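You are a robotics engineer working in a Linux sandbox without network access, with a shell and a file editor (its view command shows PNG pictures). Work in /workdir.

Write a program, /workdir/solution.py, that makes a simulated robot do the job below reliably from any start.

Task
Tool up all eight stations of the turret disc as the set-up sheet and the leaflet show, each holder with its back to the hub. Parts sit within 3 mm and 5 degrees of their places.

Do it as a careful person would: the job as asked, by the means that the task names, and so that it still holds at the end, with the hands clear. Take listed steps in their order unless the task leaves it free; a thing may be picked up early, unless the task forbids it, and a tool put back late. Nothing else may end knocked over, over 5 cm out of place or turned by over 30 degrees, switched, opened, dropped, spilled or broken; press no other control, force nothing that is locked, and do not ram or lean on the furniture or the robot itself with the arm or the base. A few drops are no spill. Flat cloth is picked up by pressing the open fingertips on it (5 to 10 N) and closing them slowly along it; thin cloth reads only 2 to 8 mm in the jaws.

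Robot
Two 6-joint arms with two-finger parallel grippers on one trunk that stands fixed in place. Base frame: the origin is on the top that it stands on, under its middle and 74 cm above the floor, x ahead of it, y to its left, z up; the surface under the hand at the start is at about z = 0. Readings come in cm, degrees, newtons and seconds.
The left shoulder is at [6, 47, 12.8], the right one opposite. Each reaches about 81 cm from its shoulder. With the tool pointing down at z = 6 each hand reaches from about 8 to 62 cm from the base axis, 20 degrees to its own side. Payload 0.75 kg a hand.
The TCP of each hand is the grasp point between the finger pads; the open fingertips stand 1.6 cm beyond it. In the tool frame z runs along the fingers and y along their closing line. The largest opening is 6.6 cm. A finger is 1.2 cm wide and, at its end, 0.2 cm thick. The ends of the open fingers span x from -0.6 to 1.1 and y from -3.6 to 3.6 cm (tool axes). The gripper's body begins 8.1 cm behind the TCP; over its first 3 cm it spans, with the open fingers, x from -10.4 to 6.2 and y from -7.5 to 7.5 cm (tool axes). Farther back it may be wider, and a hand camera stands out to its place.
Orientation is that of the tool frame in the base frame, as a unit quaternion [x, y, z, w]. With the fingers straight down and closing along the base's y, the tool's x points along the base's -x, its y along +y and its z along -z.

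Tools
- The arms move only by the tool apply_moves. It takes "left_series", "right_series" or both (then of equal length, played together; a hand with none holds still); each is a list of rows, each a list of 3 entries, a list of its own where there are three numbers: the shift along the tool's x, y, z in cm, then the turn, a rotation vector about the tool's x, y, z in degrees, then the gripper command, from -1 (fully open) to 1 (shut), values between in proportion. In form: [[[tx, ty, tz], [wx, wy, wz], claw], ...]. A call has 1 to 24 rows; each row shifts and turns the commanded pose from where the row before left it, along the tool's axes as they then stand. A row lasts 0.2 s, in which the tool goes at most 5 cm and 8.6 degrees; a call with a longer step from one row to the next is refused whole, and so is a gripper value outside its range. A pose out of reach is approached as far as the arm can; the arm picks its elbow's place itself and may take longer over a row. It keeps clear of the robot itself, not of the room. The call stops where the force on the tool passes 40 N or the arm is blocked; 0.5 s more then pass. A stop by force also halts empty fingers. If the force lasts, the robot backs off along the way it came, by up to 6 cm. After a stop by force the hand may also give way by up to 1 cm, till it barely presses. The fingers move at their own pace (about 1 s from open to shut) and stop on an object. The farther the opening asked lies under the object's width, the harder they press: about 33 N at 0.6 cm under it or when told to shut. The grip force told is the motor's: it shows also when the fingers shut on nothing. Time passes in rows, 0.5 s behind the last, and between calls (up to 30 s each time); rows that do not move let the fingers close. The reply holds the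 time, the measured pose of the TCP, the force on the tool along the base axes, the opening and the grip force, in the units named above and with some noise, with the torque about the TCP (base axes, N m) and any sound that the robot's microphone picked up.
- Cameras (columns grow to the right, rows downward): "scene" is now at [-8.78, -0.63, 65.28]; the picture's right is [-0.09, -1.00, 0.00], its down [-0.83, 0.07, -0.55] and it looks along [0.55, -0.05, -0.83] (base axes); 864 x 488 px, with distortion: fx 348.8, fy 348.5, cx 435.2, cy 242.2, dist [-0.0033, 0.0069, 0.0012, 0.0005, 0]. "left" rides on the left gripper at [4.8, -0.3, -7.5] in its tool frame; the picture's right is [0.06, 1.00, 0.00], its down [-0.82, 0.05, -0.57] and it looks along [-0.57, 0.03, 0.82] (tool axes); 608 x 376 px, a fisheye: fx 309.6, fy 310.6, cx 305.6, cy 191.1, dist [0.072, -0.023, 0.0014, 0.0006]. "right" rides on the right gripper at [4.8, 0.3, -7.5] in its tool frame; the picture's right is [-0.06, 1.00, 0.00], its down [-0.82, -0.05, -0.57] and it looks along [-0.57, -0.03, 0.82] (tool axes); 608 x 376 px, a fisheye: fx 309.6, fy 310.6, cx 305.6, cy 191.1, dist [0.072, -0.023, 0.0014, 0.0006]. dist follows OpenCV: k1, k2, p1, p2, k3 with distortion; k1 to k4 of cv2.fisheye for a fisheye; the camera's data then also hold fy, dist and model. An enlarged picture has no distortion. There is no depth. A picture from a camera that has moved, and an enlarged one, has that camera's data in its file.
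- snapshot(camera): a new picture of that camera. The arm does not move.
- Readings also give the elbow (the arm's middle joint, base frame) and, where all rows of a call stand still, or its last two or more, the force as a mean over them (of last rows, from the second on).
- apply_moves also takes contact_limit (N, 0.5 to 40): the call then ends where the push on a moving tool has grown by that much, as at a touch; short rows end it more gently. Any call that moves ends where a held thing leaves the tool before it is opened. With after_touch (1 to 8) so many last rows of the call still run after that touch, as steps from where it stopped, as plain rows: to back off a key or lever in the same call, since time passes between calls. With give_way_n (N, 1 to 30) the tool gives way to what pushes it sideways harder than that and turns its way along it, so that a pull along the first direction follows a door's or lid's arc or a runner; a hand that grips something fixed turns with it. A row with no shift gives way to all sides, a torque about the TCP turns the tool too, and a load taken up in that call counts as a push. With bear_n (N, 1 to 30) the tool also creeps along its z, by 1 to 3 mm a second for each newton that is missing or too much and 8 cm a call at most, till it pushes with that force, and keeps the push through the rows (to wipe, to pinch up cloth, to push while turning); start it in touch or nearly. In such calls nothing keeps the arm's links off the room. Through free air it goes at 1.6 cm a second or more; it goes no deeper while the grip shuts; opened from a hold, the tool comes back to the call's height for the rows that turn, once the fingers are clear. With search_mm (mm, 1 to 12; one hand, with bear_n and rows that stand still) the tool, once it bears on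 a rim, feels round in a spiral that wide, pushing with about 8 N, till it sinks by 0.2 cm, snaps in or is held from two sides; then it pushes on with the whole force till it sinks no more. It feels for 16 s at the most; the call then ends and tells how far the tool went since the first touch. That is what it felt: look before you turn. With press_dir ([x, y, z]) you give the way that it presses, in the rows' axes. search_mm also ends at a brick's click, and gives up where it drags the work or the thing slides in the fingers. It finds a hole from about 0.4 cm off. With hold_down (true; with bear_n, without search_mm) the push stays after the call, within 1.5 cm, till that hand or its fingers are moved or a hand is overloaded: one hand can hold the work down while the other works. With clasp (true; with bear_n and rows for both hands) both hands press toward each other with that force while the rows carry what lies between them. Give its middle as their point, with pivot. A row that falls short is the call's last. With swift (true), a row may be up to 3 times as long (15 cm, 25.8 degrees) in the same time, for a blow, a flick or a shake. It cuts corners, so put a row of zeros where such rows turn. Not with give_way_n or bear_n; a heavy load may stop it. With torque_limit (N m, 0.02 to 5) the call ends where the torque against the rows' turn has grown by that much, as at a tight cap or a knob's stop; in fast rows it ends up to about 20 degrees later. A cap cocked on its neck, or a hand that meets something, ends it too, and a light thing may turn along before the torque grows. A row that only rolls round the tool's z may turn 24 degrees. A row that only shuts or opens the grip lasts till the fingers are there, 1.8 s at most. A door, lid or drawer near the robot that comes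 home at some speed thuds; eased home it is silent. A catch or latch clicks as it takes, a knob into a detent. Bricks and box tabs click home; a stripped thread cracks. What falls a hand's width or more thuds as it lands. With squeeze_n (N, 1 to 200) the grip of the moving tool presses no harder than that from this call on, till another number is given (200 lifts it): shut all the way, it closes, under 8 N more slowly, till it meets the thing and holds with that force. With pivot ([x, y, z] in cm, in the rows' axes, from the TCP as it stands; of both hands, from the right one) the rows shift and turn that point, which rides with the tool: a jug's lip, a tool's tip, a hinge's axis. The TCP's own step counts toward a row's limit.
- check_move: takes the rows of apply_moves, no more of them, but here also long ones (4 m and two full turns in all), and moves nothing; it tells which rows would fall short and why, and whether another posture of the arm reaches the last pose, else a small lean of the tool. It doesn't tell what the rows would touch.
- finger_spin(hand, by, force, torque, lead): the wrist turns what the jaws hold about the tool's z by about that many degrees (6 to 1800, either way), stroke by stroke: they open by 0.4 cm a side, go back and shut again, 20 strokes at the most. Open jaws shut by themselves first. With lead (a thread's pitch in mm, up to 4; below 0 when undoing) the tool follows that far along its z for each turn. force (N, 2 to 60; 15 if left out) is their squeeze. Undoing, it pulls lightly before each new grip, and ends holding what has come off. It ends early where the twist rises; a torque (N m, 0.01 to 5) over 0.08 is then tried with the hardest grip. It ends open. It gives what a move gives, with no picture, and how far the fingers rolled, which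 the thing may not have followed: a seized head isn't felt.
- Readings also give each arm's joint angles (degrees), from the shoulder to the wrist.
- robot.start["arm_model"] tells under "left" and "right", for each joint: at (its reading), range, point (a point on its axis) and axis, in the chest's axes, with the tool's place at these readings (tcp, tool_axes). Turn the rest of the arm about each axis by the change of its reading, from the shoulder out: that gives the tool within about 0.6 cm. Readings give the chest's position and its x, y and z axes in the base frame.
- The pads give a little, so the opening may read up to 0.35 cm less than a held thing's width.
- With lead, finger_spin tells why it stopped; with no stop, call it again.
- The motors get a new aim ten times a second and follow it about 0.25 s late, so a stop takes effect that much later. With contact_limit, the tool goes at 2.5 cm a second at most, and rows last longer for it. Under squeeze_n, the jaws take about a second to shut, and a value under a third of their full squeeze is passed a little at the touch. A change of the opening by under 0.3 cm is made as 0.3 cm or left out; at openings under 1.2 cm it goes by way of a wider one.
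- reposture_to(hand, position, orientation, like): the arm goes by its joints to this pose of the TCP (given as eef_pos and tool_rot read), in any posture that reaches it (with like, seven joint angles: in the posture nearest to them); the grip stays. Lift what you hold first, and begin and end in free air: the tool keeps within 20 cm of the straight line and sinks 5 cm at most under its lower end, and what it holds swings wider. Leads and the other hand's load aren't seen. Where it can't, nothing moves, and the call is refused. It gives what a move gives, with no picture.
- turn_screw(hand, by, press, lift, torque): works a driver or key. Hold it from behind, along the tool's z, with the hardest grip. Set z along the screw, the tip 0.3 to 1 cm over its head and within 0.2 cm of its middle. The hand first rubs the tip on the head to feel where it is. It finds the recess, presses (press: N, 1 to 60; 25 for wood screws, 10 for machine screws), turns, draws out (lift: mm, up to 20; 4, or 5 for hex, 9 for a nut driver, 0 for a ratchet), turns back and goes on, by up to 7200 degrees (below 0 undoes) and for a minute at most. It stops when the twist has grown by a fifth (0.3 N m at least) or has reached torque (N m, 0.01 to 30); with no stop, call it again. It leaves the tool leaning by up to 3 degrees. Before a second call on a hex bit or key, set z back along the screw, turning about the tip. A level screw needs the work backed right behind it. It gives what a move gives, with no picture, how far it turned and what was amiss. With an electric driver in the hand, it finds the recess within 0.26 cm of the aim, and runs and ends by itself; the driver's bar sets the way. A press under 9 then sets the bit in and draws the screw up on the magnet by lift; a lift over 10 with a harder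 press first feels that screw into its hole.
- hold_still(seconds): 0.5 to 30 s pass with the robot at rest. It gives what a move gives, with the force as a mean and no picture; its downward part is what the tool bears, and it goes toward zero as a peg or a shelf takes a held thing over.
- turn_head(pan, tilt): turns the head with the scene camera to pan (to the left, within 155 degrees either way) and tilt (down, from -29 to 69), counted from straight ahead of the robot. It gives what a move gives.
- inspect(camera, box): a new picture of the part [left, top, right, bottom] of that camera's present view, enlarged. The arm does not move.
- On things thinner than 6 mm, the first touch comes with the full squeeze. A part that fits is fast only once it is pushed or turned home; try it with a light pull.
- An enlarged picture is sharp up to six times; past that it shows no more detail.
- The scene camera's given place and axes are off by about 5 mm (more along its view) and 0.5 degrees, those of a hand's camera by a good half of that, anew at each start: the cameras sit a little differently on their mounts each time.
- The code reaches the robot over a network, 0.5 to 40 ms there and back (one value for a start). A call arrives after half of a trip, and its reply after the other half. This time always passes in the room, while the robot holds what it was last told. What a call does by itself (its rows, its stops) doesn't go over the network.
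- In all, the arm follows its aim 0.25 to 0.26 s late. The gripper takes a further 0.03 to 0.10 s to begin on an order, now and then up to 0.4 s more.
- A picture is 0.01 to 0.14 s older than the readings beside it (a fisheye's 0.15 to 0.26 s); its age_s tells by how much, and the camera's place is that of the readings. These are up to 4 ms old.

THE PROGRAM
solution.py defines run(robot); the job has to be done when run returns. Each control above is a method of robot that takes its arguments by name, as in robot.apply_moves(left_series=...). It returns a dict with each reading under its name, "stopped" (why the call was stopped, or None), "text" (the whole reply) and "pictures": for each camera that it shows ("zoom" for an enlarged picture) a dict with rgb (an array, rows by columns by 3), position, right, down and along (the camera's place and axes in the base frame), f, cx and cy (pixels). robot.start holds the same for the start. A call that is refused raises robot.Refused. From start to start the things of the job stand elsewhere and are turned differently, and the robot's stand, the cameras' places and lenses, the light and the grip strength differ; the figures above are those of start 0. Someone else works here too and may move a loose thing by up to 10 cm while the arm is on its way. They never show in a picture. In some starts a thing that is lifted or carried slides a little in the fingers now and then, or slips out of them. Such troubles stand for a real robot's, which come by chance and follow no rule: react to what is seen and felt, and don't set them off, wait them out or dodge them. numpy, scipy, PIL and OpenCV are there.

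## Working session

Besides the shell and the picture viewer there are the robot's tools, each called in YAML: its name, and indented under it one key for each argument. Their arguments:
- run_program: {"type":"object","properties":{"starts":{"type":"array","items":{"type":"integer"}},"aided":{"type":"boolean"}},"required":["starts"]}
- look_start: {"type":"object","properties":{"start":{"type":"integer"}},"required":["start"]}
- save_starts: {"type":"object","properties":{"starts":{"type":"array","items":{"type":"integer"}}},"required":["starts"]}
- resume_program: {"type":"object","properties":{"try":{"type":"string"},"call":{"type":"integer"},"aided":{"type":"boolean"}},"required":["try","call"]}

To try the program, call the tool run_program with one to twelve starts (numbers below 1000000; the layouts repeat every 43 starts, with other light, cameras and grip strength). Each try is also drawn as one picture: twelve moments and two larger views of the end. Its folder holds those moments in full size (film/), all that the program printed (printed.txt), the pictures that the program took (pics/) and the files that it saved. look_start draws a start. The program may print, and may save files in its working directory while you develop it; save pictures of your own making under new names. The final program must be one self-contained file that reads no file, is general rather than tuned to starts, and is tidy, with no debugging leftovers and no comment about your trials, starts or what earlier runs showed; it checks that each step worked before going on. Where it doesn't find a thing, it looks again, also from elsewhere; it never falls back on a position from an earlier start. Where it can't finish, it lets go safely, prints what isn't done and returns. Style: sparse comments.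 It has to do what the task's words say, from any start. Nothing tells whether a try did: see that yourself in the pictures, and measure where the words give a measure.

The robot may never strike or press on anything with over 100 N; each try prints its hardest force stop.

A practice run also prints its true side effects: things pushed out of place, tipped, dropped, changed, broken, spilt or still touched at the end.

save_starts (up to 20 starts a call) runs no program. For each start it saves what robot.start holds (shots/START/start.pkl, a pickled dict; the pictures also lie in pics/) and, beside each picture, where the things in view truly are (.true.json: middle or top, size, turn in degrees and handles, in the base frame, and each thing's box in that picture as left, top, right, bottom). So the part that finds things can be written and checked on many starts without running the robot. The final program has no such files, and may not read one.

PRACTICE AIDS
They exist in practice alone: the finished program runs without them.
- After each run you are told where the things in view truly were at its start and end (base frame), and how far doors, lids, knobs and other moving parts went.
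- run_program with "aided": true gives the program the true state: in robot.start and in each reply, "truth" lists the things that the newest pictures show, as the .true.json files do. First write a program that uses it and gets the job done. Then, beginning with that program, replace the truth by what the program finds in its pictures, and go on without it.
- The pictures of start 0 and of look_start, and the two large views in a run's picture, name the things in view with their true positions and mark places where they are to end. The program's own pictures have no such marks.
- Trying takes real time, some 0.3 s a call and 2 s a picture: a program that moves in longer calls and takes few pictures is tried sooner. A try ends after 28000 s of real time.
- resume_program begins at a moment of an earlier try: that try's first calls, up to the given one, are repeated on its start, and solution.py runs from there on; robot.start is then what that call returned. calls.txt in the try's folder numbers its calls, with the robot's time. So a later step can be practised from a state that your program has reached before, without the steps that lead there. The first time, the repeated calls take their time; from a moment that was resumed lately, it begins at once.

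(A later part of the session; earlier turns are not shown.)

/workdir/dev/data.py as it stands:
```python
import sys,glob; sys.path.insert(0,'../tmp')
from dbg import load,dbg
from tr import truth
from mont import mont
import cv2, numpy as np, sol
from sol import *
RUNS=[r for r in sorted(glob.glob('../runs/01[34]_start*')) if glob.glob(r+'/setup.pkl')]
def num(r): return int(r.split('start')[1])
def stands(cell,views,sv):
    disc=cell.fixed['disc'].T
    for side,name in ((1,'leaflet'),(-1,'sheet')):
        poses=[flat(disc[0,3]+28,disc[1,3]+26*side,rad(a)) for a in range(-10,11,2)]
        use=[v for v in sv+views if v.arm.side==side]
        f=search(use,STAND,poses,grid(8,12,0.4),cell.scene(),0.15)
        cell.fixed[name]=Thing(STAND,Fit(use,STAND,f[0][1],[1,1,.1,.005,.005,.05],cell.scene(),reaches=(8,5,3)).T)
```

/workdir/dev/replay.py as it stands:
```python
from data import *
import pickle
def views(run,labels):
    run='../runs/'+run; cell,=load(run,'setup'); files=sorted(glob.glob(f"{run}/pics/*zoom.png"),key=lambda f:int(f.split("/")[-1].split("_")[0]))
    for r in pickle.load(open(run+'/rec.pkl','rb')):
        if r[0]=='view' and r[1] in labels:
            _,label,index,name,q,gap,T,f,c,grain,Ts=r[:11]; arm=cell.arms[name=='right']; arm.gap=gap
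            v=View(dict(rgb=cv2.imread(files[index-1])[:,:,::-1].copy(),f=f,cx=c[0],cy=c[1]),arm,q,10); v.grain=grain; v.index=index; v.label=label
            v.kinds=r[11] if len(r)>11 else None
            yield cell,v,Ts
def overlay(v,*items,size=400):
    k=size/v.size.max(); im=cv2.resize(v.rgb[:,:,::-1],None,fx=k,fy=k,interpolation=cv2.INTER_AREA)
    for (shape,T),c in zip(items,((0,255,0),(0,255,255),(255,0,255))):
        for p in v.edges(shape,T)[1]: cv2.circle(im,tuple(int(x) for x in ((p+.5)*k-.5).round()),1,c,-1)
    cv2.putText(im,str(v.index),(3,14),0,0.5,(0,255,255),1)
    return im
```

View /workdir/tmp/o.png

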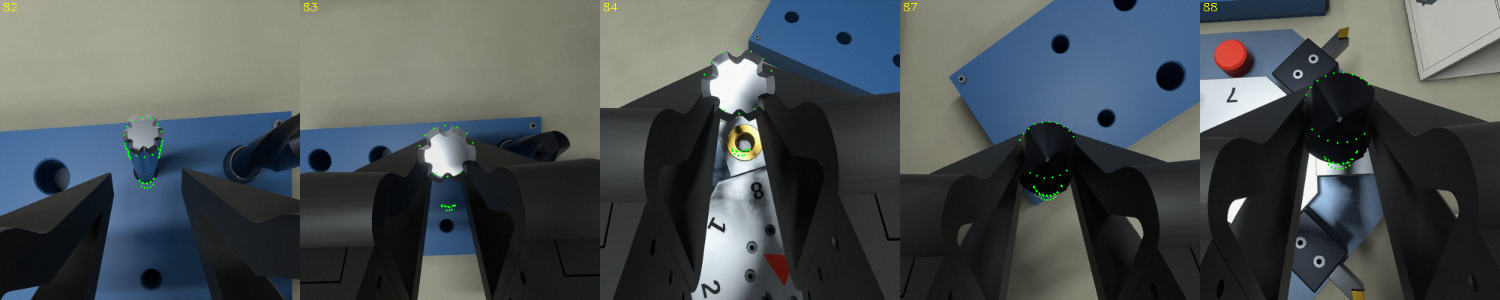

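```bash
cd /workdir; grep -A22 'c259 p50' runs/027_start5/log.txt | cut -c1-170 | head -16;  cd dev; python3 - <<'EOF'
from replay import *
ims=[]
for c,v,Ts in views('027_start5',('held','loose')):
    if v.index in (48,50,51,52): ims.append(cv2.resize(overlay(v,(BLACK.shape,Ts[0])),(360,360)))
cv2.imwrite('../tmp/o.png',np.hstack(ims))
EOF
```

```text
[ 370 c259 p50]   see held 0.52 157 d[ 0.01  0.05 -0.  ][-0.9  0.2 -0.6] 75.6 true black [17.9, -2.8, 13.7] y8.0 t75
[ 375 c263 p51]   see loose 0.23 152 4.7 d[0.16 1.16 0.08][-1.  -0.5 -0.2] true black [17.9, -2.9, 13.8] y8.0 t75
[ 377 c265 p51]    glide 3.6 [ 0.07 -0.03  0.04] [ 0.08  0.37 -0.07]
[ 378 c266 p51]    glide 2.6 [ 0.87 -0.29  0.16] [ 0.38 -0.11 -1.14]
[ 380 c267 p51]    glide 1.4 [ 1.05 -0.09  0.57] [ 0.96 -0.15 -1.97]
[ 381 c268 p51]    glide 0.5 [ 1.6  -0.39  0.32] [ 0.63  0.38 -2.47]
[ 383 c269 p51]    glide 0 [ 2.05 -0.59  0.19] [ 0.39  0.15 -2.94]
[ 389 c270 p51]   grip 3.56 4.56 [-1.54  0.76 -1.27] [-1.83 -2.2   0.79] d[ 2.03 -0.62 -0.06][-0.3  0.4 -2.8] [  3.2  -22.3    7.6    0.44   0.19   0.33]
[ 395 c275 p51] TROUBLE the right hand missed the black holder
[ 396 c277 p52]   see held 0.31 145 d[ 0.14  0.04 -1.02][-0.  26.7  0.9] 52.5 true black [17.7, -2.9, 13.4] y-17.0 t56
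[ 397 c278 p52]   costs [4] [[5.6]]
[ 397 c278 p52] PLAN black holder 4 at [18.1 -2.9 13.6], leaning 52, turned 10 cost 5.6 left > right w3.6 lean43 c0.2
[ 405 c285 p53]   see held 0.32 148 d[ 0.02 -0.02  0.12][0.3 1.4 0.3] 40.9 true black [23.6, 0.2, 13.9] y-22.0 t46
[ 410 c289 p54]   see loose 0.21 171 -0.1 d[ 1.2  -1.24  0.04][ 1.7 -1.8 -0.4] true black [23.6, 0.2, 14.0] y-22.0 t46
[ 410 c289 p54] TROUBLE the black holder is not where it was
[ 412 c291 p55]   see held 0.32 148 d[-0.   -0.   -0.01][ 0.  -0.1  0. ] 40.9 true black [23.6, 0.2, 14.0] y-22.0 t46
```

View /workdir/tmp/o.png

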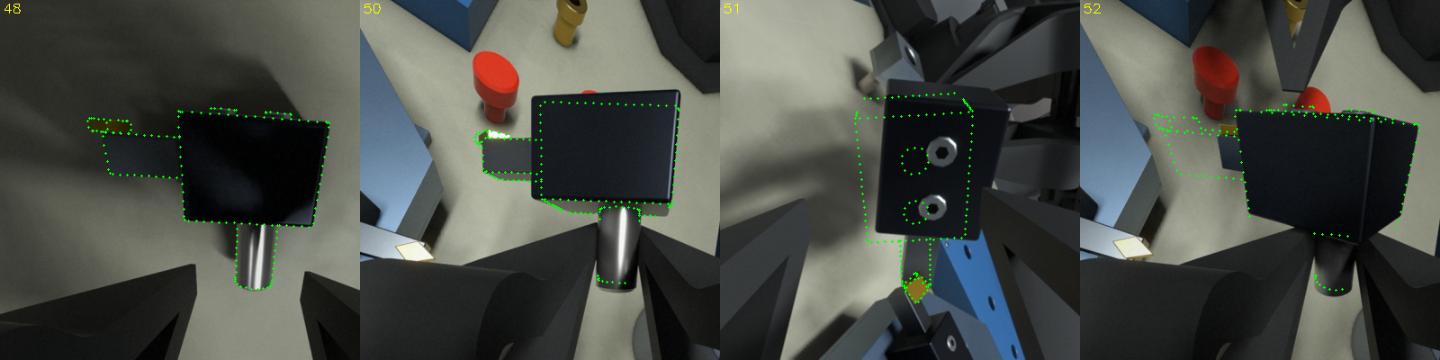

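```bash
cd /workdir && wc -l src/*.py && cat src/a_geometry.py src/b_models.py
```

```text
  213 src/a_geometry.py
  238 src/b_models.py
  293 src/c_arm.py
  190 src/d_vision.py
  366 src/e_cell.py
  130 src/f_finder.py
  220 src/g_planner.py
  270 src/h_job.py
    5 src/z_run.py
 1925 total
"""Tools up the turret disc. Lengths are in cm and angles in radians, unless a name says degrees."""
import collections
import functools
import itertools

import cv2
import numpy as np
from scipy.optimize import least_squares
from scipy.spatial import ConvexHull, cKDTree
from scipy.spatial.transform import Rotation

rad, deg, norm = np.radians, np.degrees, np.linalg.norm
X, Y, Z = np.eye(3)


class Trouble(Exception):
    """A step did not go as planned."""


# ---------------------------------------------------------------- poses

def pose(R=np.eye(3), p=(0, 0, 0)):
    R, p = np.asarray(R), np.asarray(p, float)
    T = np.zeros(np.broadcast_shapes(R.shape[:-2], p.shape[:-1]) + (4, 4))
    T[..., :3, :3], T[..., :3, 3], T[..., 3, 3] = R, p, 1
    return T


def shift(p):
    return pose(p=p)


def inv(T):
    R = T[..., :3, :3].swapaxes(-1, -2)
    return pose(R, -(R @ T[..., :3, 3:])[..., 0])


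def move(T, P):
    P = np.asarray(P, float)
    if P.ndim == 1:
        return T[..., :3, :3] @ P + T[..., :3, 3]
    return P @ T[..., :3, :3].swapaxes(-1, -2) + T[..., None, :3, 3]


def turn(axis, angle):
    angle = np.asarray(angle, float)
    i, j = (axis + 1) % 3, (axis + 2) % 3
    R = np.zeros(angle.shape + (3, 3))
    R[..., axis, axis] = 1
    R[..., i, i] = R[..., j, j] = np.cos(angle)
    R[..., j, i] = np.sin(angle)
    R[..., i, j] = -R[..., j, i]
    return R


rx, ry, rz = (functools.partial(turn, axis) for axis in range(3))


def twist(d):
    d = np.asarray(d, float)
    return pose(Rotation.from_rotvec(d[..., 3:]).as_matrix(), d[..., :3])


def untwist(T):
    return np.concatenate([T[..., :3, 3], Rotation.from_matrix(T[..., :3, :3]).as_rotvec()], -1)


def turned(T, point, axis, degrees):
    return [shift(point) @ twist([0, 0, 0, *rad(angle) * axis]) @ shift(-point) @ T for angle in degrees]


def flat(x, y, yaw):
    return pose(rz(yaw), [x, y, 0])


def yaw_of(T):
    return np.arctan2(T[1, 0], T[0, 0])


def unit(v):
    return v / (norm(v, axis=-1, keepdims=True) + 1e-12)


# ---------------------------------------------------------------- shapes

FAR = 3.0  # clearances are not told apart beyond this


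def polygon(radius, sides, z):
    a = (np.arange(sides) + 0.5) * 2 * np.pi / sides
    return np.c_[radius * np.cos(a), radius * np.sin(a), np.full(sides, z)]


def rectangle(x0, x1, y0, y1, z):
    return np.array([[x0, y0, z], [x1, y0, z], [x1, y1, z], [x0, y1, z]], float)


def along(a, b, step):
    n = max(2, round(norm(b - a) / step))
    return a + np.outer((np.arange(n) + 0.5) / n, b - a)


class Shape:
    """Convex solids, for clearance and occlusion, and the edges that a camera sees of them."""

    def __init__(self, step=0.25, skin_step=0.7):
        self.step, self.skin_step = step, skin_step
        self.hulls, self.drums, self.bores, self.marks = [], [], [], []
        self.skin = np.zeros((0, 3))

    def line(self, a, b):
        P = along(a, b, self.step)
        self.marks.append(np.c_[P, np.tile(unit(b - a), (len(P), 1)), P])

    def loop(self, P):
        for a, b in zip(P, np.roll(P, 1, 0)):
            self.line(a, b)

    def ring(self, centre, radius, axis=2, sunk=0.0):
        n = max(8, round(2 * np.pi * radius / self.step))
        a = 2 * np.pi * (np.arange(n)[:, None] + 0.5) / n
        u, v, w = np.roll(np.eye(3), -axis - 1, 0)
        P = centre + radius * (np.cos(a) * u + np.sin(a) * v)
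        self.marks.append(np.c_[P - sunk * w, np.cos(a) * v - np.sin(a) * u, P])

    def loft(self, *sections, edges=True):
        planes = ConvexHull(np.vstack(sections)).equations
        self.hulls.append(planes[np.unique(planes.round(4), axis=0, return_index=True)[1]])
        ends = [(a, b) for P in (sections[0], sections[-1]) for a, b in zip(P, np.roll(P, 1, 0))]
        sides = [(a, b) for P, Q in zip(sections, sections[1:]) for a, b in zip(P, Q)]
        long = [along(a, b, self.skin_step) for a, b in ends + sides if norm(b - a) > 1.2 * self.skin_step]
        self.skin = np.vstack([self.skin, *sections, *long])
        for a, b in (ends + sides) * edges:
            self.line(a, b)

    def box(self, x0, x1, y0, y1, z0, z1, edges=True):
        self.loft(rectangle(x0, x1, y0, y1, z0), rectangle(x0, x1, y0, y1, z1), edges=edges)

    def drum(self, radius, z0, z1):
        self.loft(polygon(radius, 12, z0), polygon(radius, 12, z1), edges=False)
        self.drums.append((radius, z0, z1))
        self.ring(z0 * Z, radius)
        self.ring(z1 * Z, radius)

    def bore(self, centre, radius, depth):
        self.ring(centre, radius, sunk=0.1)
        self.ring(centre, radius, sunk=depth)
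        self.bores.append((centre, radius, self.marks.pop()))

    def done(self):
        most = max(map(len, self.hulls))
        planes = np.stack([h[np.arange(most) % len(h)] for h in self.hulls], 1).astype(np.float32)
        self.normals, self.offsets = planes[..., :3], planes[..., 3:]
        low, high = self.skin.min(0), self.skin.max(0)
        self.mid, self.half = (low + high) / 2, (high - low) / 2
        self.radius = norm(self.skin - self.mid, axis=1).max()
        self.marks = np.vstack(self.marks) if self.marks else np.zeros((0, 9))
        return self

    def edges(self, eye):
        """Rows of: a point, its edge's direction, and the point to test for being hidden."""
        rows = [self.marks]
        for radius, z0, z1 in self.drums:
            spread = np.arccos(min(1, radius / max(np.hypot(*eye[:2]), 1e-6)))
            for a in np.arctan2(eye[1], eye[0]) + np.array([-spread, spread]):
                foot = radius * np.array([np.cos(a), np.sin(a), 0])
                P = along(foot + z0 * Z, foot + z1 * Z, self.step)
                rows.append(np.c_[P, np.tile(Z, (len(P), 1)), P])
        for centre, radius, floor in self.bores:
            if eye[2] > centre[2]:
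                through = eye + (floor[:, :3] - eye) * (eye[2] - centre[2]) / (eye[2] - floor[:, 2:3])
                rows.append(np.c_[floor[:, :6], through][norm(through - centre, axis=1) < radius - 0.08])
        return np.vstack(rows)

    def _over_planes(self, V):
        return (self.normals.reshape(-1, 3) @ V.T.astype(np.float32)).reshape(*self.normals.shape[:2], len(V))

    def distance(self, P, far=FAR):
        near = (np.abs(P - self.mid) < self.half + far).all(-1)
        d = np.full(near.shape, far)
        if near.any():
            d[near] = np.minimum((self._over_planes(P[near]) + self.offsets).max(0).min(0), far)
        return d

    def hides(self, eye, P, grow=-0.02):
        start = self._over_planes(eye[None]) + self.offsets - grow
        rate = self._over_planes(P - eye)
        t = -start / np.where(np.abs(rate) < 1e-9, 1e-9, rate)
        enter = np.where(rate <= -1e-9, t, 0).max(0).clip(0)
        leave = np.where(rate > -1e-9, t, 1).min(0).clip(None, 1)
        return (enter < leave).any(0)


def clearance(a, poses, b, T):
    """How far shape a, at each of the poses, stays from shape b at T."""
    A = inv(T) @ poses
    gap = np.full(len(A), FAR)
    near = norm(np.maximum(np.abs(move(A, a.mid) - b.mid) - b.half, 0), axis=1) < a.radius + FAR
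    if near.any():
        A = A[near]
        gap[near] = np.minimum(b.distance(move(A, a.skin)).min(1), a.distance(move(inv(A), b.skin)).min(1))
    return gap


class Thing:
    def __init__(self, shape, T):
        self.shape, self.T = shape, T


def block(*bounds):
    s = Shape(skin_step=3)
    s.box(*bounds, edges=False)
    return s.done()


# ---------------------------------------------------------------- the work place

DISC_TOP, HUB_TOP, RACK_TOP, STATION_RADIUS = 7.0, 7.86, 3.59, 9.41
TRIANGLE = np.array([[-1.58, 0, HUB_TOP + 0.02], [0.78, 1.18, HUB_TOP + 0.02], [0.78, -1.18, HUB_TOP + 0.02]])
HOLDER_HOLES = [(x, y, 0.95) for x in (-7, 0, 7) for y in (-4, 5.5)]
TOOL_HOLES = [(-3.5, 9, 0.97), (-3.5, 3, 0.97), (3.5, 9, 1.17), (3.5, 3, 1.17)]
DRILL_HOLES = [(-3.5, -3, 0.75), (3.5, -3, 0.75), (3.5, -9, 1.15)]


def station(number):
    """A part's frame at that station, in the disc's frame, whose -x points to station 1."""
    R = rz(np.pi + (number - 1) * np.pi / 4)
    return pose(R, R[:, 0] * STATION_RADIUS + DISC_TOP * Z)


def disc_shape():
    s = Shape(0.6, 1.0)
    for apothem, z0, z1 in ((12.78, 2.95, DISC_TOP), (7.465, DISC_TOP, HUB_TOP)):
        s.loft(*(polygon(apothem / np.cos(np.pi / 8), 8, z) for z in (z0, z1)))
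    s.box(-9.93, 9.93, -9.93, 9.93, 0, 1.0)
    s.box(-3, 3, -12.7, 12.7, 0, 2.95, edges=False)
    s.step = 0.4
    for k in range(8):
        s.ring(station(k)[:3, 3], 0.96)
        s.ring(station(k)[:3, 0] * 2.6 + 7.93 * Z, 0.45)
    return s.done()


def rack_shape(half_x, half_y, holes):
    s = Shape(0.6, 1.0)
    s.box(-half_x, half_x, -half_y, half_y, 0, RACK_TOP)
    s.step = 0.3
    for x, y, radius in holes:
        s.ring(np.array([x, y, RACK_TOP]), radius)
    return s.done()


def stand_shape():
    s = Shape(1.0, 2.0)
    foot, ridge = rectangle(-9.65, 9.65, -21, 21, 0), rectangle(-0.1, 0.1, -21, 21, 26.5)
    s.loft(foot, ridge, edges=False)
    s.loop(np.array([foot[0], foot[3], ridge[3], ridge[0]]))
    return s.done()


def post_shape(*tiers):
    s = Shape(skin_step=2.5)
    for radius, z0, z1 in tiers:
        s.loft(polygon(radius, 8, z0), polygon(radius, 8, z1), edges=False)
    return s.done()


def add_fingers(s, gap):
    sections = [(1.6, -0.58, 0.58, 0.22), (-1, -1.4, 1.4, 1.3), (-3.2, -2.1, 2.2, 2.2), (-5.3, -2.7, 3, 2.6),
                (-8.1, -2.3, 2.3, 2.9)]
    for side in (1, -1):
        s.loft(*(rectangle(x0, x1, side * gap / 2, side * (gap / 2 + t), z) for z, x0, x1, t in sections), edges=False)
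    return s


@functools.lru_cache(None)
def fingers_shape(gap):
    return add_fingers(Shape(skin_step=3), gap).done()


@functools.lru_cache(None)
def _gripper_shape(gap):
    s = add_fingers(Shape(skin_step=0.9), gap)
    s.skin_step = 1.6
    for bounds in ((-3.6, 3.6, -7.9, 7.9, -11.6, -7.8), (2.5, 6.6, -1.6, 1.6, -9.9, -6.9),
                   (-10.9, -2, -2.9, 2.9, -15.4, -9.1), (-3.7, 3.7, -3.7, 3.7, -22, -11.3)):
        s.box(*bounds, edges=False)
    return s.done()


def gripper_shape(gap):
    return _gripper_shape(round(gap * 5) / 5)


DISC = disc_shape()
HOLDER_RACK = rack_shape(10.5, 9.5, HOLDER_HOLES)
TOOL_RACK = rack_shape(6.5, 12, TOOL_HOLES)
STAND = stand_shape()
HEAD_POST = post_shape((6, 0, 3), (3.5, 3, 60))
ARM_BASE = post_shape((11.3, 0, 2), (7.2, 2, 16))
WALL = block(-40, 90, -10, 10, 0, 80)
LINK = block(-1, 31, -3.5, 3.5, -3.5, 3.5)


# ---------------------------------------------------------------- the parts
# A part's frame lies on its axis where it sits on its seat, with z up and x to its front.

def black_holder_shape():
    s = Shape()
    s.box(-1.78, 2.58, -1.78, 1.78, 0.02, 2.98)
    s.box(2.58, 5.22, -0.585, 0.585, 1.13, 2.32)
    s.loft(*(np.array([[4.45, 0, z], [5.05, 0.49, z], [5.83, 0, z], [5.05, -0.49, z]]) for z in (2.32, 2.66)))
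    s.drum(0.8, -2.86, 0)
    for x in (-0.435, 1.374):
        s.ring(np.array([x, 0, 3.16]), 0.43)
    return s.done()


BORE_X, BORE_Z, BORE_DEPTH = 0.3, 3.6, 3.1
SET_SCREWS = np.array([[2.73, 0, 1.34], [2.73, 0, 2.63]])


def silver_holder_shape():
    s = Shape()
    s.box(-1.79, 2.59, -1.79, 1.79, 0.01, BORE_Z)
    s.drum(0.8, -2.86, 0)
    s.ring(np.array([BORE_X, 0, BORE_Z]), 1.15)
    s.bore(np.array([BORE_X, 0, BORE_Z]), 1.03, BORE_DEPTH)
    for centre in SET_SCREWS:
        s.ring(centre, 0.35, axis=0)
    return s.done()


def stopper_shape():
    s = Shape()
    s.drum(1.5, 0.05, 1.65)
    s.ring(1.8 * Z, 1.3)
    s.drum(0.8, -2.86, 0.05)
    return s.done()


SLEEVE_TOP = 1.2


def sleeve_shape():
    s = Shape(0.2)
    s.drum(1.35, 0.02, SLEEVE_TOP)
    s.drum(0.99, -2.5, 0.02)
    s.ring(SLEEVE_TOP * Z, 0.74)
    s.ring(SLEEVE_TOP * Z, 0.626, sunk=0.13)
    return s.done()


def drill_shape(radius, depth, length, point):
    s = Shape(0.25)
    s.drum(radius, -depth, 3.6 - depth)
    s.drum(0.95 * radius, 3.6 - depth, length - depth - point)
    s.skin = np.vstack([s.skin, (length - depth) * Z])
    return s.done()


TABLE, BLUE, STEEL, RED, BRASS = range(5)
UPRIGHT, OVERTURNED, ON_SIDES = np.eye(3), rx(np.pi), [rx(np.pi / 2), rx(-np.pi / 2)]
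Pinch = collections.namedtuple("Pinch", "centre axis width backs cost")
Grasps = collections.namedtuple("Grasps", "grips widths costs")


class Kind:
    """A kind of part.

    rests: the ways in which it can lie on a level top. mouth: where it takes the next part.
    pinches: where the fingers may close on it, with the TCP short of that centre by one of the backs.
    """

    def __init__(self, name, shape, hue, weight, rests, pinches, is_round=True, is_drill=False, mouth=None):
        self.name, self.shape, self.hue, self.weight, self.pinches, self.mouth = name, shape, hue, weight, pinches, mouth
        self.is_round, self.is_drill, self.depth = is_round, is_drill, -shape.skin[:, 2].min()
        self.shank = min(shape.drums, key=lambda drum: drum[1])[0]
        self.spins = pose(rz(rad(np.arange(0, 360, 15 if is_round else 360))))
        self.lookalikes = [pose()]
        self.rests = []
        for R in rests:
            yaws = [0] if is_round and abs(R[2, 2]) > 0.99 else range(0, 360, 10)
            foot = [*(R @ shape.mid)[:2], (shape.skin @ R[2]).min()]
            self.rests += [pose(rz(rad(yaw))) @ pose(R, -np.array(foot)) for yaw in yaws]

    def grasps(self):
        """The tool's poses in the part's frame."""
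        found = []
        for centre, axis, width, backs, cost in self.pinches:
            first = -Z if abs(axis[2]) < 0.5 else X
            angles = rad(np.arange(0, 181 if self.is_round else 360, 15))
            for back, y in itertools.product(backs, (axis, -axis)):
                z = np.outer(np.cos(angles), first) + np.outer(np.sin(angles), np.cross(axis, first))
                grips = pose(np.stack([np.cross(y, z), 0 * z + y, z], -1), centre - back * z)
                for spare, room in ((0.3, 0.03), (0.9, 0.22), (1.7, 0.22)):
                    grips = grips[clearance(gripper_shape(width + spare), grips, self.shape, pose()) > room]
                found += [(grip, width, cost + 0.8 * (back - backs[0])) for grip in grips]
        return Grasps(*map(np.array, zip(*found)))


def drill(name, radius, depth, length, point, hue, weight):
    heights = np.arange(5.8, length - point - 0.3, 1.2)
    pinches = [Pinch((h - depth) * Z, X, 2 * radius, (0.3,), 0.15 * (h - 5.8)) for h in heights]
    pinches += [Pinch((h - depth) * Z, X, 2 * radius, (0.3,), 0.5) for h in (1.3, 3.5)]
    shape = drill_shape(radius, depth, length, point)
    return Kind(name, shape, hue, weight, [UPRIGHT, ry(np.pi / 2)], pinches, is_drill=True)


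SHANK = [Pinch(-1.75 * Z, rz(rad(a))[:, 0], 1.6, (0.4, 0.9), 0.8) for a in (0, 20, 45, 70, 90, 110, 135, 160)]
BLACK = Kind("black holder", black_holder_shape(), STEEL, 4.3,
             [UPRIGHT, OVERTURNED, *ON_SIDES, ry(rad(42)), ry(-np.pi / 2)],
             [Pinch((0.3, 0, 1.55), Y, 3.56, (0.5, 1.3, 2.1), 0), Pinch((2, 0, 1.55), Z, 3.05, (0.5, 1.2), 0.5),
              Pinch((-1.45, 0, 1.55), Z, 3.05, (0.8, 1.4), 1.5), Pinch((0.4, 0, 1.55), Z, 3.05, (2.75,), 2),
              Pinch((3.8, 0, 1.72), Y, 1.17, (0.4, 0.9), 1.2), Pinch((3.7, 0, 1.72), Z, 1.19, (0.7, 1.1), 1.5),
              Pinch((0.4, 0, 1.2), X, 4.36, (2.5,), 2), Pinch((0.4, 0, 0.2), X, 4.36, (0.8, 1.5), 2), *SHANK],
             is_round=False)
SILVER = Kind("silver holder", silver_holder_shape(), STEEL, 4.0,
              [UPRIGHT, OVERTURNED, *ON_SIDES, ry(np.pi / 2), ry(-np.pi / 2)],
              [Pinch((0.3, 0, 1.7), Y, 3.58, (0.5, 1.3, 2.1), 0), Pinch((0.45, 0, 2), X, 4.48, (0.6, 1.2, 2), 0.6),
               Pinch((2, 0, 1.8), Z, 3.6, (0.5, 1.2), 0.5), *SHANK],
              is_round=False, mouth=shift([BORE_X, 0, BORE_Z]))
SILVER.lookalikes.append(flat(0.8, 0, np.pi))
STOPPER = Kind("red stopper", stopper_shape(), RED, 0.5, [UPRIGHT, OVERTURNED, ry(rad(86))],
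               [Pinch(1.05 * Z, X, 3.0, (0.45, 0.75, 1.1), 0), SHANK[0]])
SLEEVE = Kind("brass sleeve", sleeve_shape(), BRASS, 0.9, [UPRIGHT, OVERTURNED, ry(rad(84))],
              [Pinch(0.75 * Z, X, 2.7, (0.6, 0.95, 1.2), 0), Pinch(-1.5 * Z, X, 1.98, (0.4, 0.9), 0.5)],
              mouth=shift(SLEEVE_TOP * Z))
GOLD_DRILL = drill("gold drill", 0.6, 3.0, 7.8, 0.5, BRASS, 0.7)
REAMER = drill("reamer", 0.6, 3.0, 11.5, 0.05, STEEL, 1.0)
BLACK_DRILL = drill("black drill", 1.0, 2.6, 10.5, 0.6, STEEL, 2.4)

# The set-up sheet's stations, in the order of the leaflet's steps.
STEPS = [(BLACK, (1, 4, 6)), (SILVER, (2, 5, 8)), (STOPPER, (3, 7)), (SLEEVE, (2, 8)),
         (GOLD_DRILL, (2,)), (REAMER, (8,)), (BLACK_DRILL, (5,))]


class Part(Thing):
    """T is None while its place is unknown; arm is set while it is held, and station once it is seated."""

    def __init__(self, kind, T=None):
        super().__init__(kind.shape, T)
        self.kind, self.arm, self.station, self.last_seen = kind, None, None, np.zeros(3)

    def lose(self):
        self.last_seen, self.T = self.centre, None

    @property
    def centre(self):
        return move(self.T, self.shape.mid)
```

```bash
cd /workdir && cat src/c_arm.py
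```

```text
# ---------------------------------------------------------------- the arms

UPPER_ARM, FOREARM, HAND = np.array([5.955, 0, 30.0]), 30.0, 19.97
MAX_GAP = 6.6
TOOL_IN_WRIST = ry(np.pi / 2)


def chain(q):
    """The elbow, the wrist, the forearm's axes and the tool's pose, from the shoulder."""
    upper = rz(q[..., 0]) @ ry(q[..., 1])
    elbow = upper @ UPPER_ARM
    fore = upper @ ry(q[..., 2] - np.pi / 2)
    wrist = elbow + FOREARM * fore[..., 0]
    R = fore @ rx(q[..., 3]) @ ry(q[..., 4]) @ rx(q[..., 5]) @ TOOL_IN_WRIST
    return elbow, wrist, fore, pose(R, wrist + HAND * R[..., 2])


def joints_for(T):
    """The inverse of chain, with the elbow up and the wrist bent; NaN where out of reach."""
    w = T[..., :3, 3] - HAND * T[..., :3, 2]
    waist, r, z = np.arctan2(w[..., 1], w[..., 0]), np.hypot(w[..., 0], w[..., 1]), w[..., 2]
    upper, d = norm(UPPER_ARM), np.hypot(r, z)
    with np.errstate(invalid="ignore"):
        rise = np.arctan2(z, r) + np.arccos((upper ** 2 + d ** 2 - FOREARM ** 2) / (2 * upper * d))
    shoulder = np.arctan2(UPPER_ARM[2], UPPER_ARM[0]) - rise
    pitch = -np.arctan2(z - upper * np.sin(rise), r - upper * np.cos(rise))
    M = (rz(waist) @ ry(pitch)).swapaxes(-1, -2) @ T[..., :3, :3] @ TOOL_IN_WRIST.T
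    return np.stack([waist, shoulder, pitch - shoulder + np.pi / 2, np.arctan2(M[..., 1, 0], -M[..., 2, 0]),
                     np.arccos(M[..., 0, 0].clip(-1, 1)), np.arctan2(M[..., 0, 1], M[..., 0, 2])], -1)


def gravity(q, at_elbow=9.4, at_wrist=3.9, at_hand=8.8, reach=9):
    """The torque on each joint, in N m, of these weights in N: by default, roughly the arm's own."""
    elbow, wrist, fore, T = chain(q)
    upper = (at_elbow + at_wrist + at_hand) * elbow
    hand = at_hand * reach * T[..., :3, 2]
    lower = (at_wrist + at_hand) * (wrist - elbow) + hand
    moments = np.stack([0 * hand, upper + lower, lower, hand, hand, 0 * hand], -2)
    axes = np.stack([fore[..., 1]] * 3 + [fore[..., 0]] + [(fore @ rx(q[..., 3]))[..., 1]] * 2, -2)
    return (moments[..., 0] * axes[..., 1] - moments[..., 1] * axes[..., 0]) / 100


def camera_pose(picture):
    R = np.column_stack([picture["right"], picture["down"], picture["along"]])
    return pose(Rotation.from_matrix(R).as_matrix(), picture["position"])


def segment_distance(P, a, b):
    d, P = (b - a)[:, None], P - a[:, None]
    t = ((P * d).sum(-1) / (d * d).sum(-1)).clip(0, 1)
    return norm(P - t[..., None] * d, axis=-1).min(1)


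class Lag:
    """Learns how far each joint stays behind its command: by sag, by friction against its last way, by a burden."""

    def __init__(self):
        self.weights = rad([[0, 0, 0.17, 0, 0], [0, -0.15, 0.33, 0.055, -0.24], [0, -0.12, 0.33, 0.03, -0.22],
                            [0, -0.35, 0.17, 0, -1.05], [0, -0.2, 0.2, 0, -0.8], [0, 0, 0.14, 0, 0]])
        self.cov = np.tile(np.diag(rad([0.3, 0.08, 0.1, 0.03, 0.04]) ** 2), (6, 1, 1))
        self.rest, self.rest_at = np.zeros(6), np.zeros(6)

    @staticmethod
    def terms(q, way, burden):
        own = gravity(q)
        return np.stack([np.ones_like(own), own, way, way * np.abs(own), gravity(q, 0, 0, burden, HAND)], -1)

    def local(self, q):
        """What the model left unexplained at the last stop; it holds only nearby."""
        return self.rest * np.exp(-np.abs(q - self.rest_at).sum(-1, keepdims=True) / 0.4)

    def __call__(self, q, way, burden):
        return (self.terms(q, way, burden) * self.weights).sum(-1) + self.local(q)

    def learn(self, q, way, burden, lag, travel):
        expected = self(q, way, burden)
        self.cov[:, 0, 0] += rad(0.02) ** 2 + rad(0.1) ** 2 * min(travel, 1)
        for j, terms in enumerate(self.terms(q, way, burden)):
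            miss = lag[j] - terms @ self.weights[j]
            spread = self.cov[j] @ terms
            total = terms @ spread + rad(0.12) ** 2 + miss ** 2 / 9
            self.weights[j] += spread * miss / total
            self.cov[j] -= np.outer(spread, spread) / total
        modelled = self(q, way, burden) - self.local(q)
        self.rest, self.rest_at = (0.2 * expected + 0.8 * lag - modelled).clip(-rad(0.5), rad(0.5)), q


class Arm:
    # The error model: joint offsets, joint flex under load, the base's shift, the camera's shift and turn.
    ERROR_SPREAD = np.r_[rad([5] * 6), rad([0.01, 0.3, 0.5, 1, 1, 0.01]), [0.7] * 3, [0.35] * 3, rad([0.4] * 3)]

    def __init__(self, robot, name):
        self.robot, self.name, self.side = robot, name, 1 if name == "left" else -1
        self.shoulder = robot.start["chest position"] + np.array(robot.start["arm_model"][name]["point"][1])
        self.limits = rad([[-76.7, 62] if self.side > 0 else [-62, 76.7], [-80, 66], [24, 163],
                           [-165, 165], [14, 118], [-168, 168]])
        self.error, self.lag, self.way = np.zeros(21), Lag(), np.zeros(6)
        self.load, self.grip, self.width, self.claw, self.failed = None, None, None, -1.0, []
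        self.read(robot.start)
        self.aim = self.nominal(self.q)
        self.lens = {key: value for key, value in robot.start["pictures"][name].items() if key != "rgb"}
        self.size = np.array(robot.start["pictures"][name]["rgb"].shape[1::-1])
        self.mount = inv(self.aim) @ camera_pose(self.lens)

    def read(self, reply):
        R = Rotation.from_quat(reply[self.name + "_tool_rot"]).as_matrix()
        self.q = joints_for(pose(R, reply[self.name + "_eef_pos"] - self.shoulder))
        self.gap, self.angles = reply[self.name + "_finger_gap"], list(reply[self.name + "_joint angles"])
        self.force = np.r_[reply[self.name + "_wrist_force"], reply[self.name + "_moment"]]

    def nominal(self, q):
        return shift(self.shoulder) @ chain(q)[3]

    def tool(self, q=None, error=None):
        """Where the tool truly is at these joint readings."""
        q, e = self.q if q is None else q, self.error if error is None else error
        return shift(e[12:15]) @ self.nominal(q + e[:6] + e[6:12] * gravity(q))

    def camera(self, q=None, error=None):
        return self.tool(q, error) @ twist((self.error if error is None else error)[15:]) @ self.mount

    def solve(self, T, slack=0.0):
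        """The joint readings that truly put the tool at T; NaN where it can't get there."""
        q = joints_for(shift(-self.shoulder - self.error[12:15]) @ T) - self.error[:6]
        q = q - self.error[6:12] * gravity(q)
        q = (q + np.pi) % (2 * np.pi) - np.pi
        within = q.clip(*self.limits.T)
        return np.where((np.abs(q - within) <= slack).all(-1, keepdims=True), within, np.nan)

    def bodies(self, q=None, gap=None):
        """The gripper and the two links, as things."""
        q = self.q if q is None else q
        elbow, wrist, fore, _ = chain(q)
        upper = np.column_stack([unit(elbow), fore[:, 1], np.cross(unit(elbow), fore[:, 1])])
        return [Thing(gripper_shape(self.gap if gap is None else gap), self.tool(q)),
                Thing(LINK, pose(upper, self.shoulder)), Thing(LINK, pose(fore, self.shoulder + elbow))]

    def clearance(self, q, things, gap, load=None):
        """The room left at each posture: to the things, the table and the arm itself. load: (shape, its grip)."""
        T, hand = self.tool(q), gripper_shape(gap)
        elbow, wrist, _, nominal = chain(q)
        room = np.full(len(q), FAR)
        for shape, poses in [(hand, T)] + ([(load[0], T @ inv(load[1]))] if load else []):
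            room = np.minimum(room, (poses[:, 2, :3] @ shape.skin.T).min(1) + poses[:, 2, 3])
            for thing in things:
                room = np.minimum(room, clearance(shape, poses, thing.shape, thing.T))
        t = np.linspace(0, 1, 7)[:, None]
        links = self.shoulder + np.concatenate([(elbow[:, None] * t)[:, 4:], (elbow + 0)[:, None] * (1 - t)
                                                + wrist[:, None] * t], 1)
        for thing in things:
            if move(thing.T, thing.shape.mid)[2] + thing.shape.radius > 12:
                room = np.minimum(room, thing.shape.distance(move(inv(thing.T), links), FAR + 4).min(1) - 4)
        P = move(nominal, hand.skin[hand.skin[:, 2] > -15.5][::2])
        own = np.min([np.maximum(np.hypot(P[..., 0], P[..., 1]) - 10.7, P[..., 2] + 5.3).min(1),
                      segment_distance(P, 0 * elbow, elbow) - 6,
                      segment_distance(P, elbow, wrist + 0.15 * (elbow - wrist)) - 3], 0)
        return np.where(own > 0, room, np.minimum(room, own))

    def rows(self, aims):
        steps = untwist(inv(np.concatenate([self.aim[None], aims[:-1]])) @ aims)
        return [[d[:3].tolist(), deg(d[3:]).tolist(), self.claw] for d in steps]

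    def allowed(self, path):
        """Asks the robot whether it can follow this path."""
        path = self.paced([self.q, *path], 3.5)
        path = path[np.linspace(0, len(path) - 1, min(24, len(path))).astype(int)]
        try:
            reply = self.robot.check_move(**{self.name + "_series": self.rows(self.nominal(path))})
        except self.robot.Refused:
            return True
        dbg("   check_move:", reply["text"][:150]) if "fall short" in reply["text"] else 0
        return "fall short" not in reply["text"]

    def paced(self, path, speed):
        """One posture a row along the path, at up to that many cm a row, easing in and out."""
        path = np.array(path)
        dense = np.vstack([path[:1]] + [np.linspace(a, b, int(np.abs(b - a).max() / 0.03) + 2)[1:]
                                        for a, b in zip(path, path[1:])])
        T = self.nominal(dense)
        d = untwist(inv(T[:-1]) @ T[1:])
        done = np.r_[0, np.cumsum(np.maximum(norm(d[:, :3], axis=1) / speed, norm(d[:, 3:], axis=1) / rad(7)) + 1e-9)]
        count = int(done[-1] + min(done[-1], 2.3)) + 1
        ease = np.minimum(np.minimum(np.arange(count), np.arange(count)[::-1]) * 0.35 + 0.25, 1)
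        at = np.cumsum(ease) / ease.sum() * done[-1]
        return np.stack([np.interp(at, done, joint) for joint in dense.T], 1)

    def send(self, aims):
        for first in range(0, len(aims), 24):
            batch = aims[first:first + 24]
            reply = self.robot.apply_moves(**{self.name + "_series": self.rows(batch)})
            self.read(reply)
            self.aim = batch[-1]
            short = [key for key in reply if "out of reach" in key]
            if reply["stopped"] or short:
                dbg("   STOP", self.name, deg(self.q).round(1), reply["text"][:900])
                self.aim, self.way = self.nominal(self.q), np.zeros(6)
                raise Trouble(f"the {self.name} arm stopped: {reply['stopped'] or reply[short[0]]}")

    def follow(self, path, speed=3.5, free=True, lift=0.0):
        """Goes through these postures, commanding beyond each by the lag that is to be expected.

        free: nothing is touched on the way. lift: the tool is to pull up with so many newtons besides.
        """
        start, path = self.q, self.paced([self.q, *path], speed)
        ways, turned = [], start
        for q in path:
            moved = np.abs(q - turned) > rad([0.04, 0.04, 0.04, 0.1, 0.1, 0.15])
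            self.way, turned = np.where(moved, np.sign(q - turned), self.way), np.where(moved, q, turned)
            ways.append(self.way)
        burden = lift + (self.load.kind.weight if self.load else 0)
        commands = path + self.lag(path, np.array(ways), burden)
        aims = [self.aim]
        for T in self.nominal(commands):
            d = untwist(inv(aims[-1]) @ T)
            parts = int(max(norm(d[:3]) / 4.9, norm(d[3:]) / rad(8.5))) + 1
            aims += [aims[-1] @ twist(d * k / parts) for k in range(1, parts + 1)]
        self.send(np.array(aims[1:] + aims[-1:]))
        dbg.data("follow", self.name, start, path[-1], commands[-1], self.way, self.q, self.force, free, burden, dbg.n)
        if free:
            self.lag.learn(self.q, self.way, burden, commands[-1] - self.q, np.abs(self.q - start).sum())

    def line(self, *poses, speed=1.0, free=True, lift=0.0):
        """Moves the tool straight from each of the poses to the next."""
        dense = []
        for A, B in zip((self.tool(), *poses), poses):
            d = untwist(inv(A) @ B)
            dense += list(A @ twist(np.linspace(0, 1, int(norm(d[:3])) + 2)[1:, None] * d))
        q = self.solve(np.array(dense), slack=rad(0.8))
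        if np.isnan(q[-1, 0]) or np.abs(q[-1] - self.q).max() > 1.5:
            dbg("   no line", self.name, deg(self.q).round(1), deg(joints_for(shift(-self.shoulder) @ B)).round(1), d)
            raise Trouble(f"the {self.name} arm can't go on in a straight line")
        self.follow(q[~np.isnan(q[:, 0])], speed, free, lift)

    def glide(self, T, away, steps, point=np.zeros(3)):
        """Nears T in short steps, each of which corrects the last. Returns by how much the point misses its place."""
        for step in steps:
            self.line(shift(step * away) @ T)
            dbg("   glide", step, move(self.tool(), point) - move(T, point) - step * away, deg(untwist(self.tool() @ inv(T))[3:]))
        return move(self.tool(), point) - move(T, point)

    def slide(self, T, way, mouth):
        """Slides the load up or down its hole to T; where it sticks, with a push and a wobble. Returns the way left."""
        tip = move(inv(self.grip), -self.load.kind.depth * Z)
        push, left = 0, (T - self.tool())[:3, 3] @ way
        for _ in range(16):
            inside = mouth[2] - move(self.tool(), tip)[2] > 0.4
            if left < 0.1 or push > (16 if inside and left > 0.4 else 8):
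                break
            poses = [shift(-max(left - (0.3 if push else 0.7), 0) * way) @ T]
            if push and inside and left > 0.4:
                weak = unit(T[:3, 1] * [1, 1, 0])
                poses = (turned(poses[0], mouth, weak, (1 + push / 4, -1 - push / 4))
                         + turned(poses[0], mouth, np.cross(weak, Z), (push / 8, -push / 8)) + poses)
            self.line(*poses, speed=0.35 if push else 1.0, free=False, lift=push * way[2])
            left, before = (T - self.tool())[:3, 3] @ way, left
            dbg("   slide", push, len(poses), (self.tool() - T)[:3, 3], deg(untwist(self.tool() @ inv(T))[3:]), self.force[:3])
            push = push + 4 if before - left < 0.2 else push if before - left < 0.5 else max(push - 4, 0)
        return left

    def relax(self):
        self.way = np.zeros(6)
        self.follow([self.q], free=False)

    def jaws(self, gap):
        self.claw = float(np.clip(1 - 2 * gap / MAX_GAP, -1, 1))
        self.send(self.aim[None])

    def sync(self):
        """Commands the present pose outright, so that the rows count from a known pose."""
        self.way = np.zeros(6)
        T = self.nominal(self.q + self.lag(self.q, self.way, 0))
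        try:
            self.read(self.robot.reposture_to(hand=self.name, position=T[:3, 3].tolist(), like=self.angles,
                                              orientation=Rotation.from_matrix(T[:3, :3]).as_quat().tolist()))
            self.aim = T
        except self.robot.Refused as refusal:
            dbg("   sync refused", refusal)
            pass

    def look(self, target, radius):
        """An enlarged picture of the ball of that radius round the target."""
        p = move(inv(self.camera()), target)
        angle, k = np.arctan2(np.hypot(*p[:2]), p[2]), self.lens["dist"]
        bent = angle * (1 + sum(k[i] * angle ** (2 * i + 2) for i in range(4)))
        centre = self.lens["f"] * bent * unit(p[:2]) + [self.lens["cx"], self.lens["cy"]]
        centre = centre.clip(20, self.size - 20)
        half = np.minimum(self.lens["f"] * np.arctan(radius / norm(p)), np.minimum(centre, self.size - centre))
        box = np.r_[centre - half, centre + half].astype(int).tolist()
        picture = self.robot.inspect(camera=self.name, box=box)["pictures"]["zoom"]
        q = joints_for(shift(-self.shoulder) @ camera_pose(picture) @ inv(self.mount))
        return View(picture, self, q, norm(p))
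```

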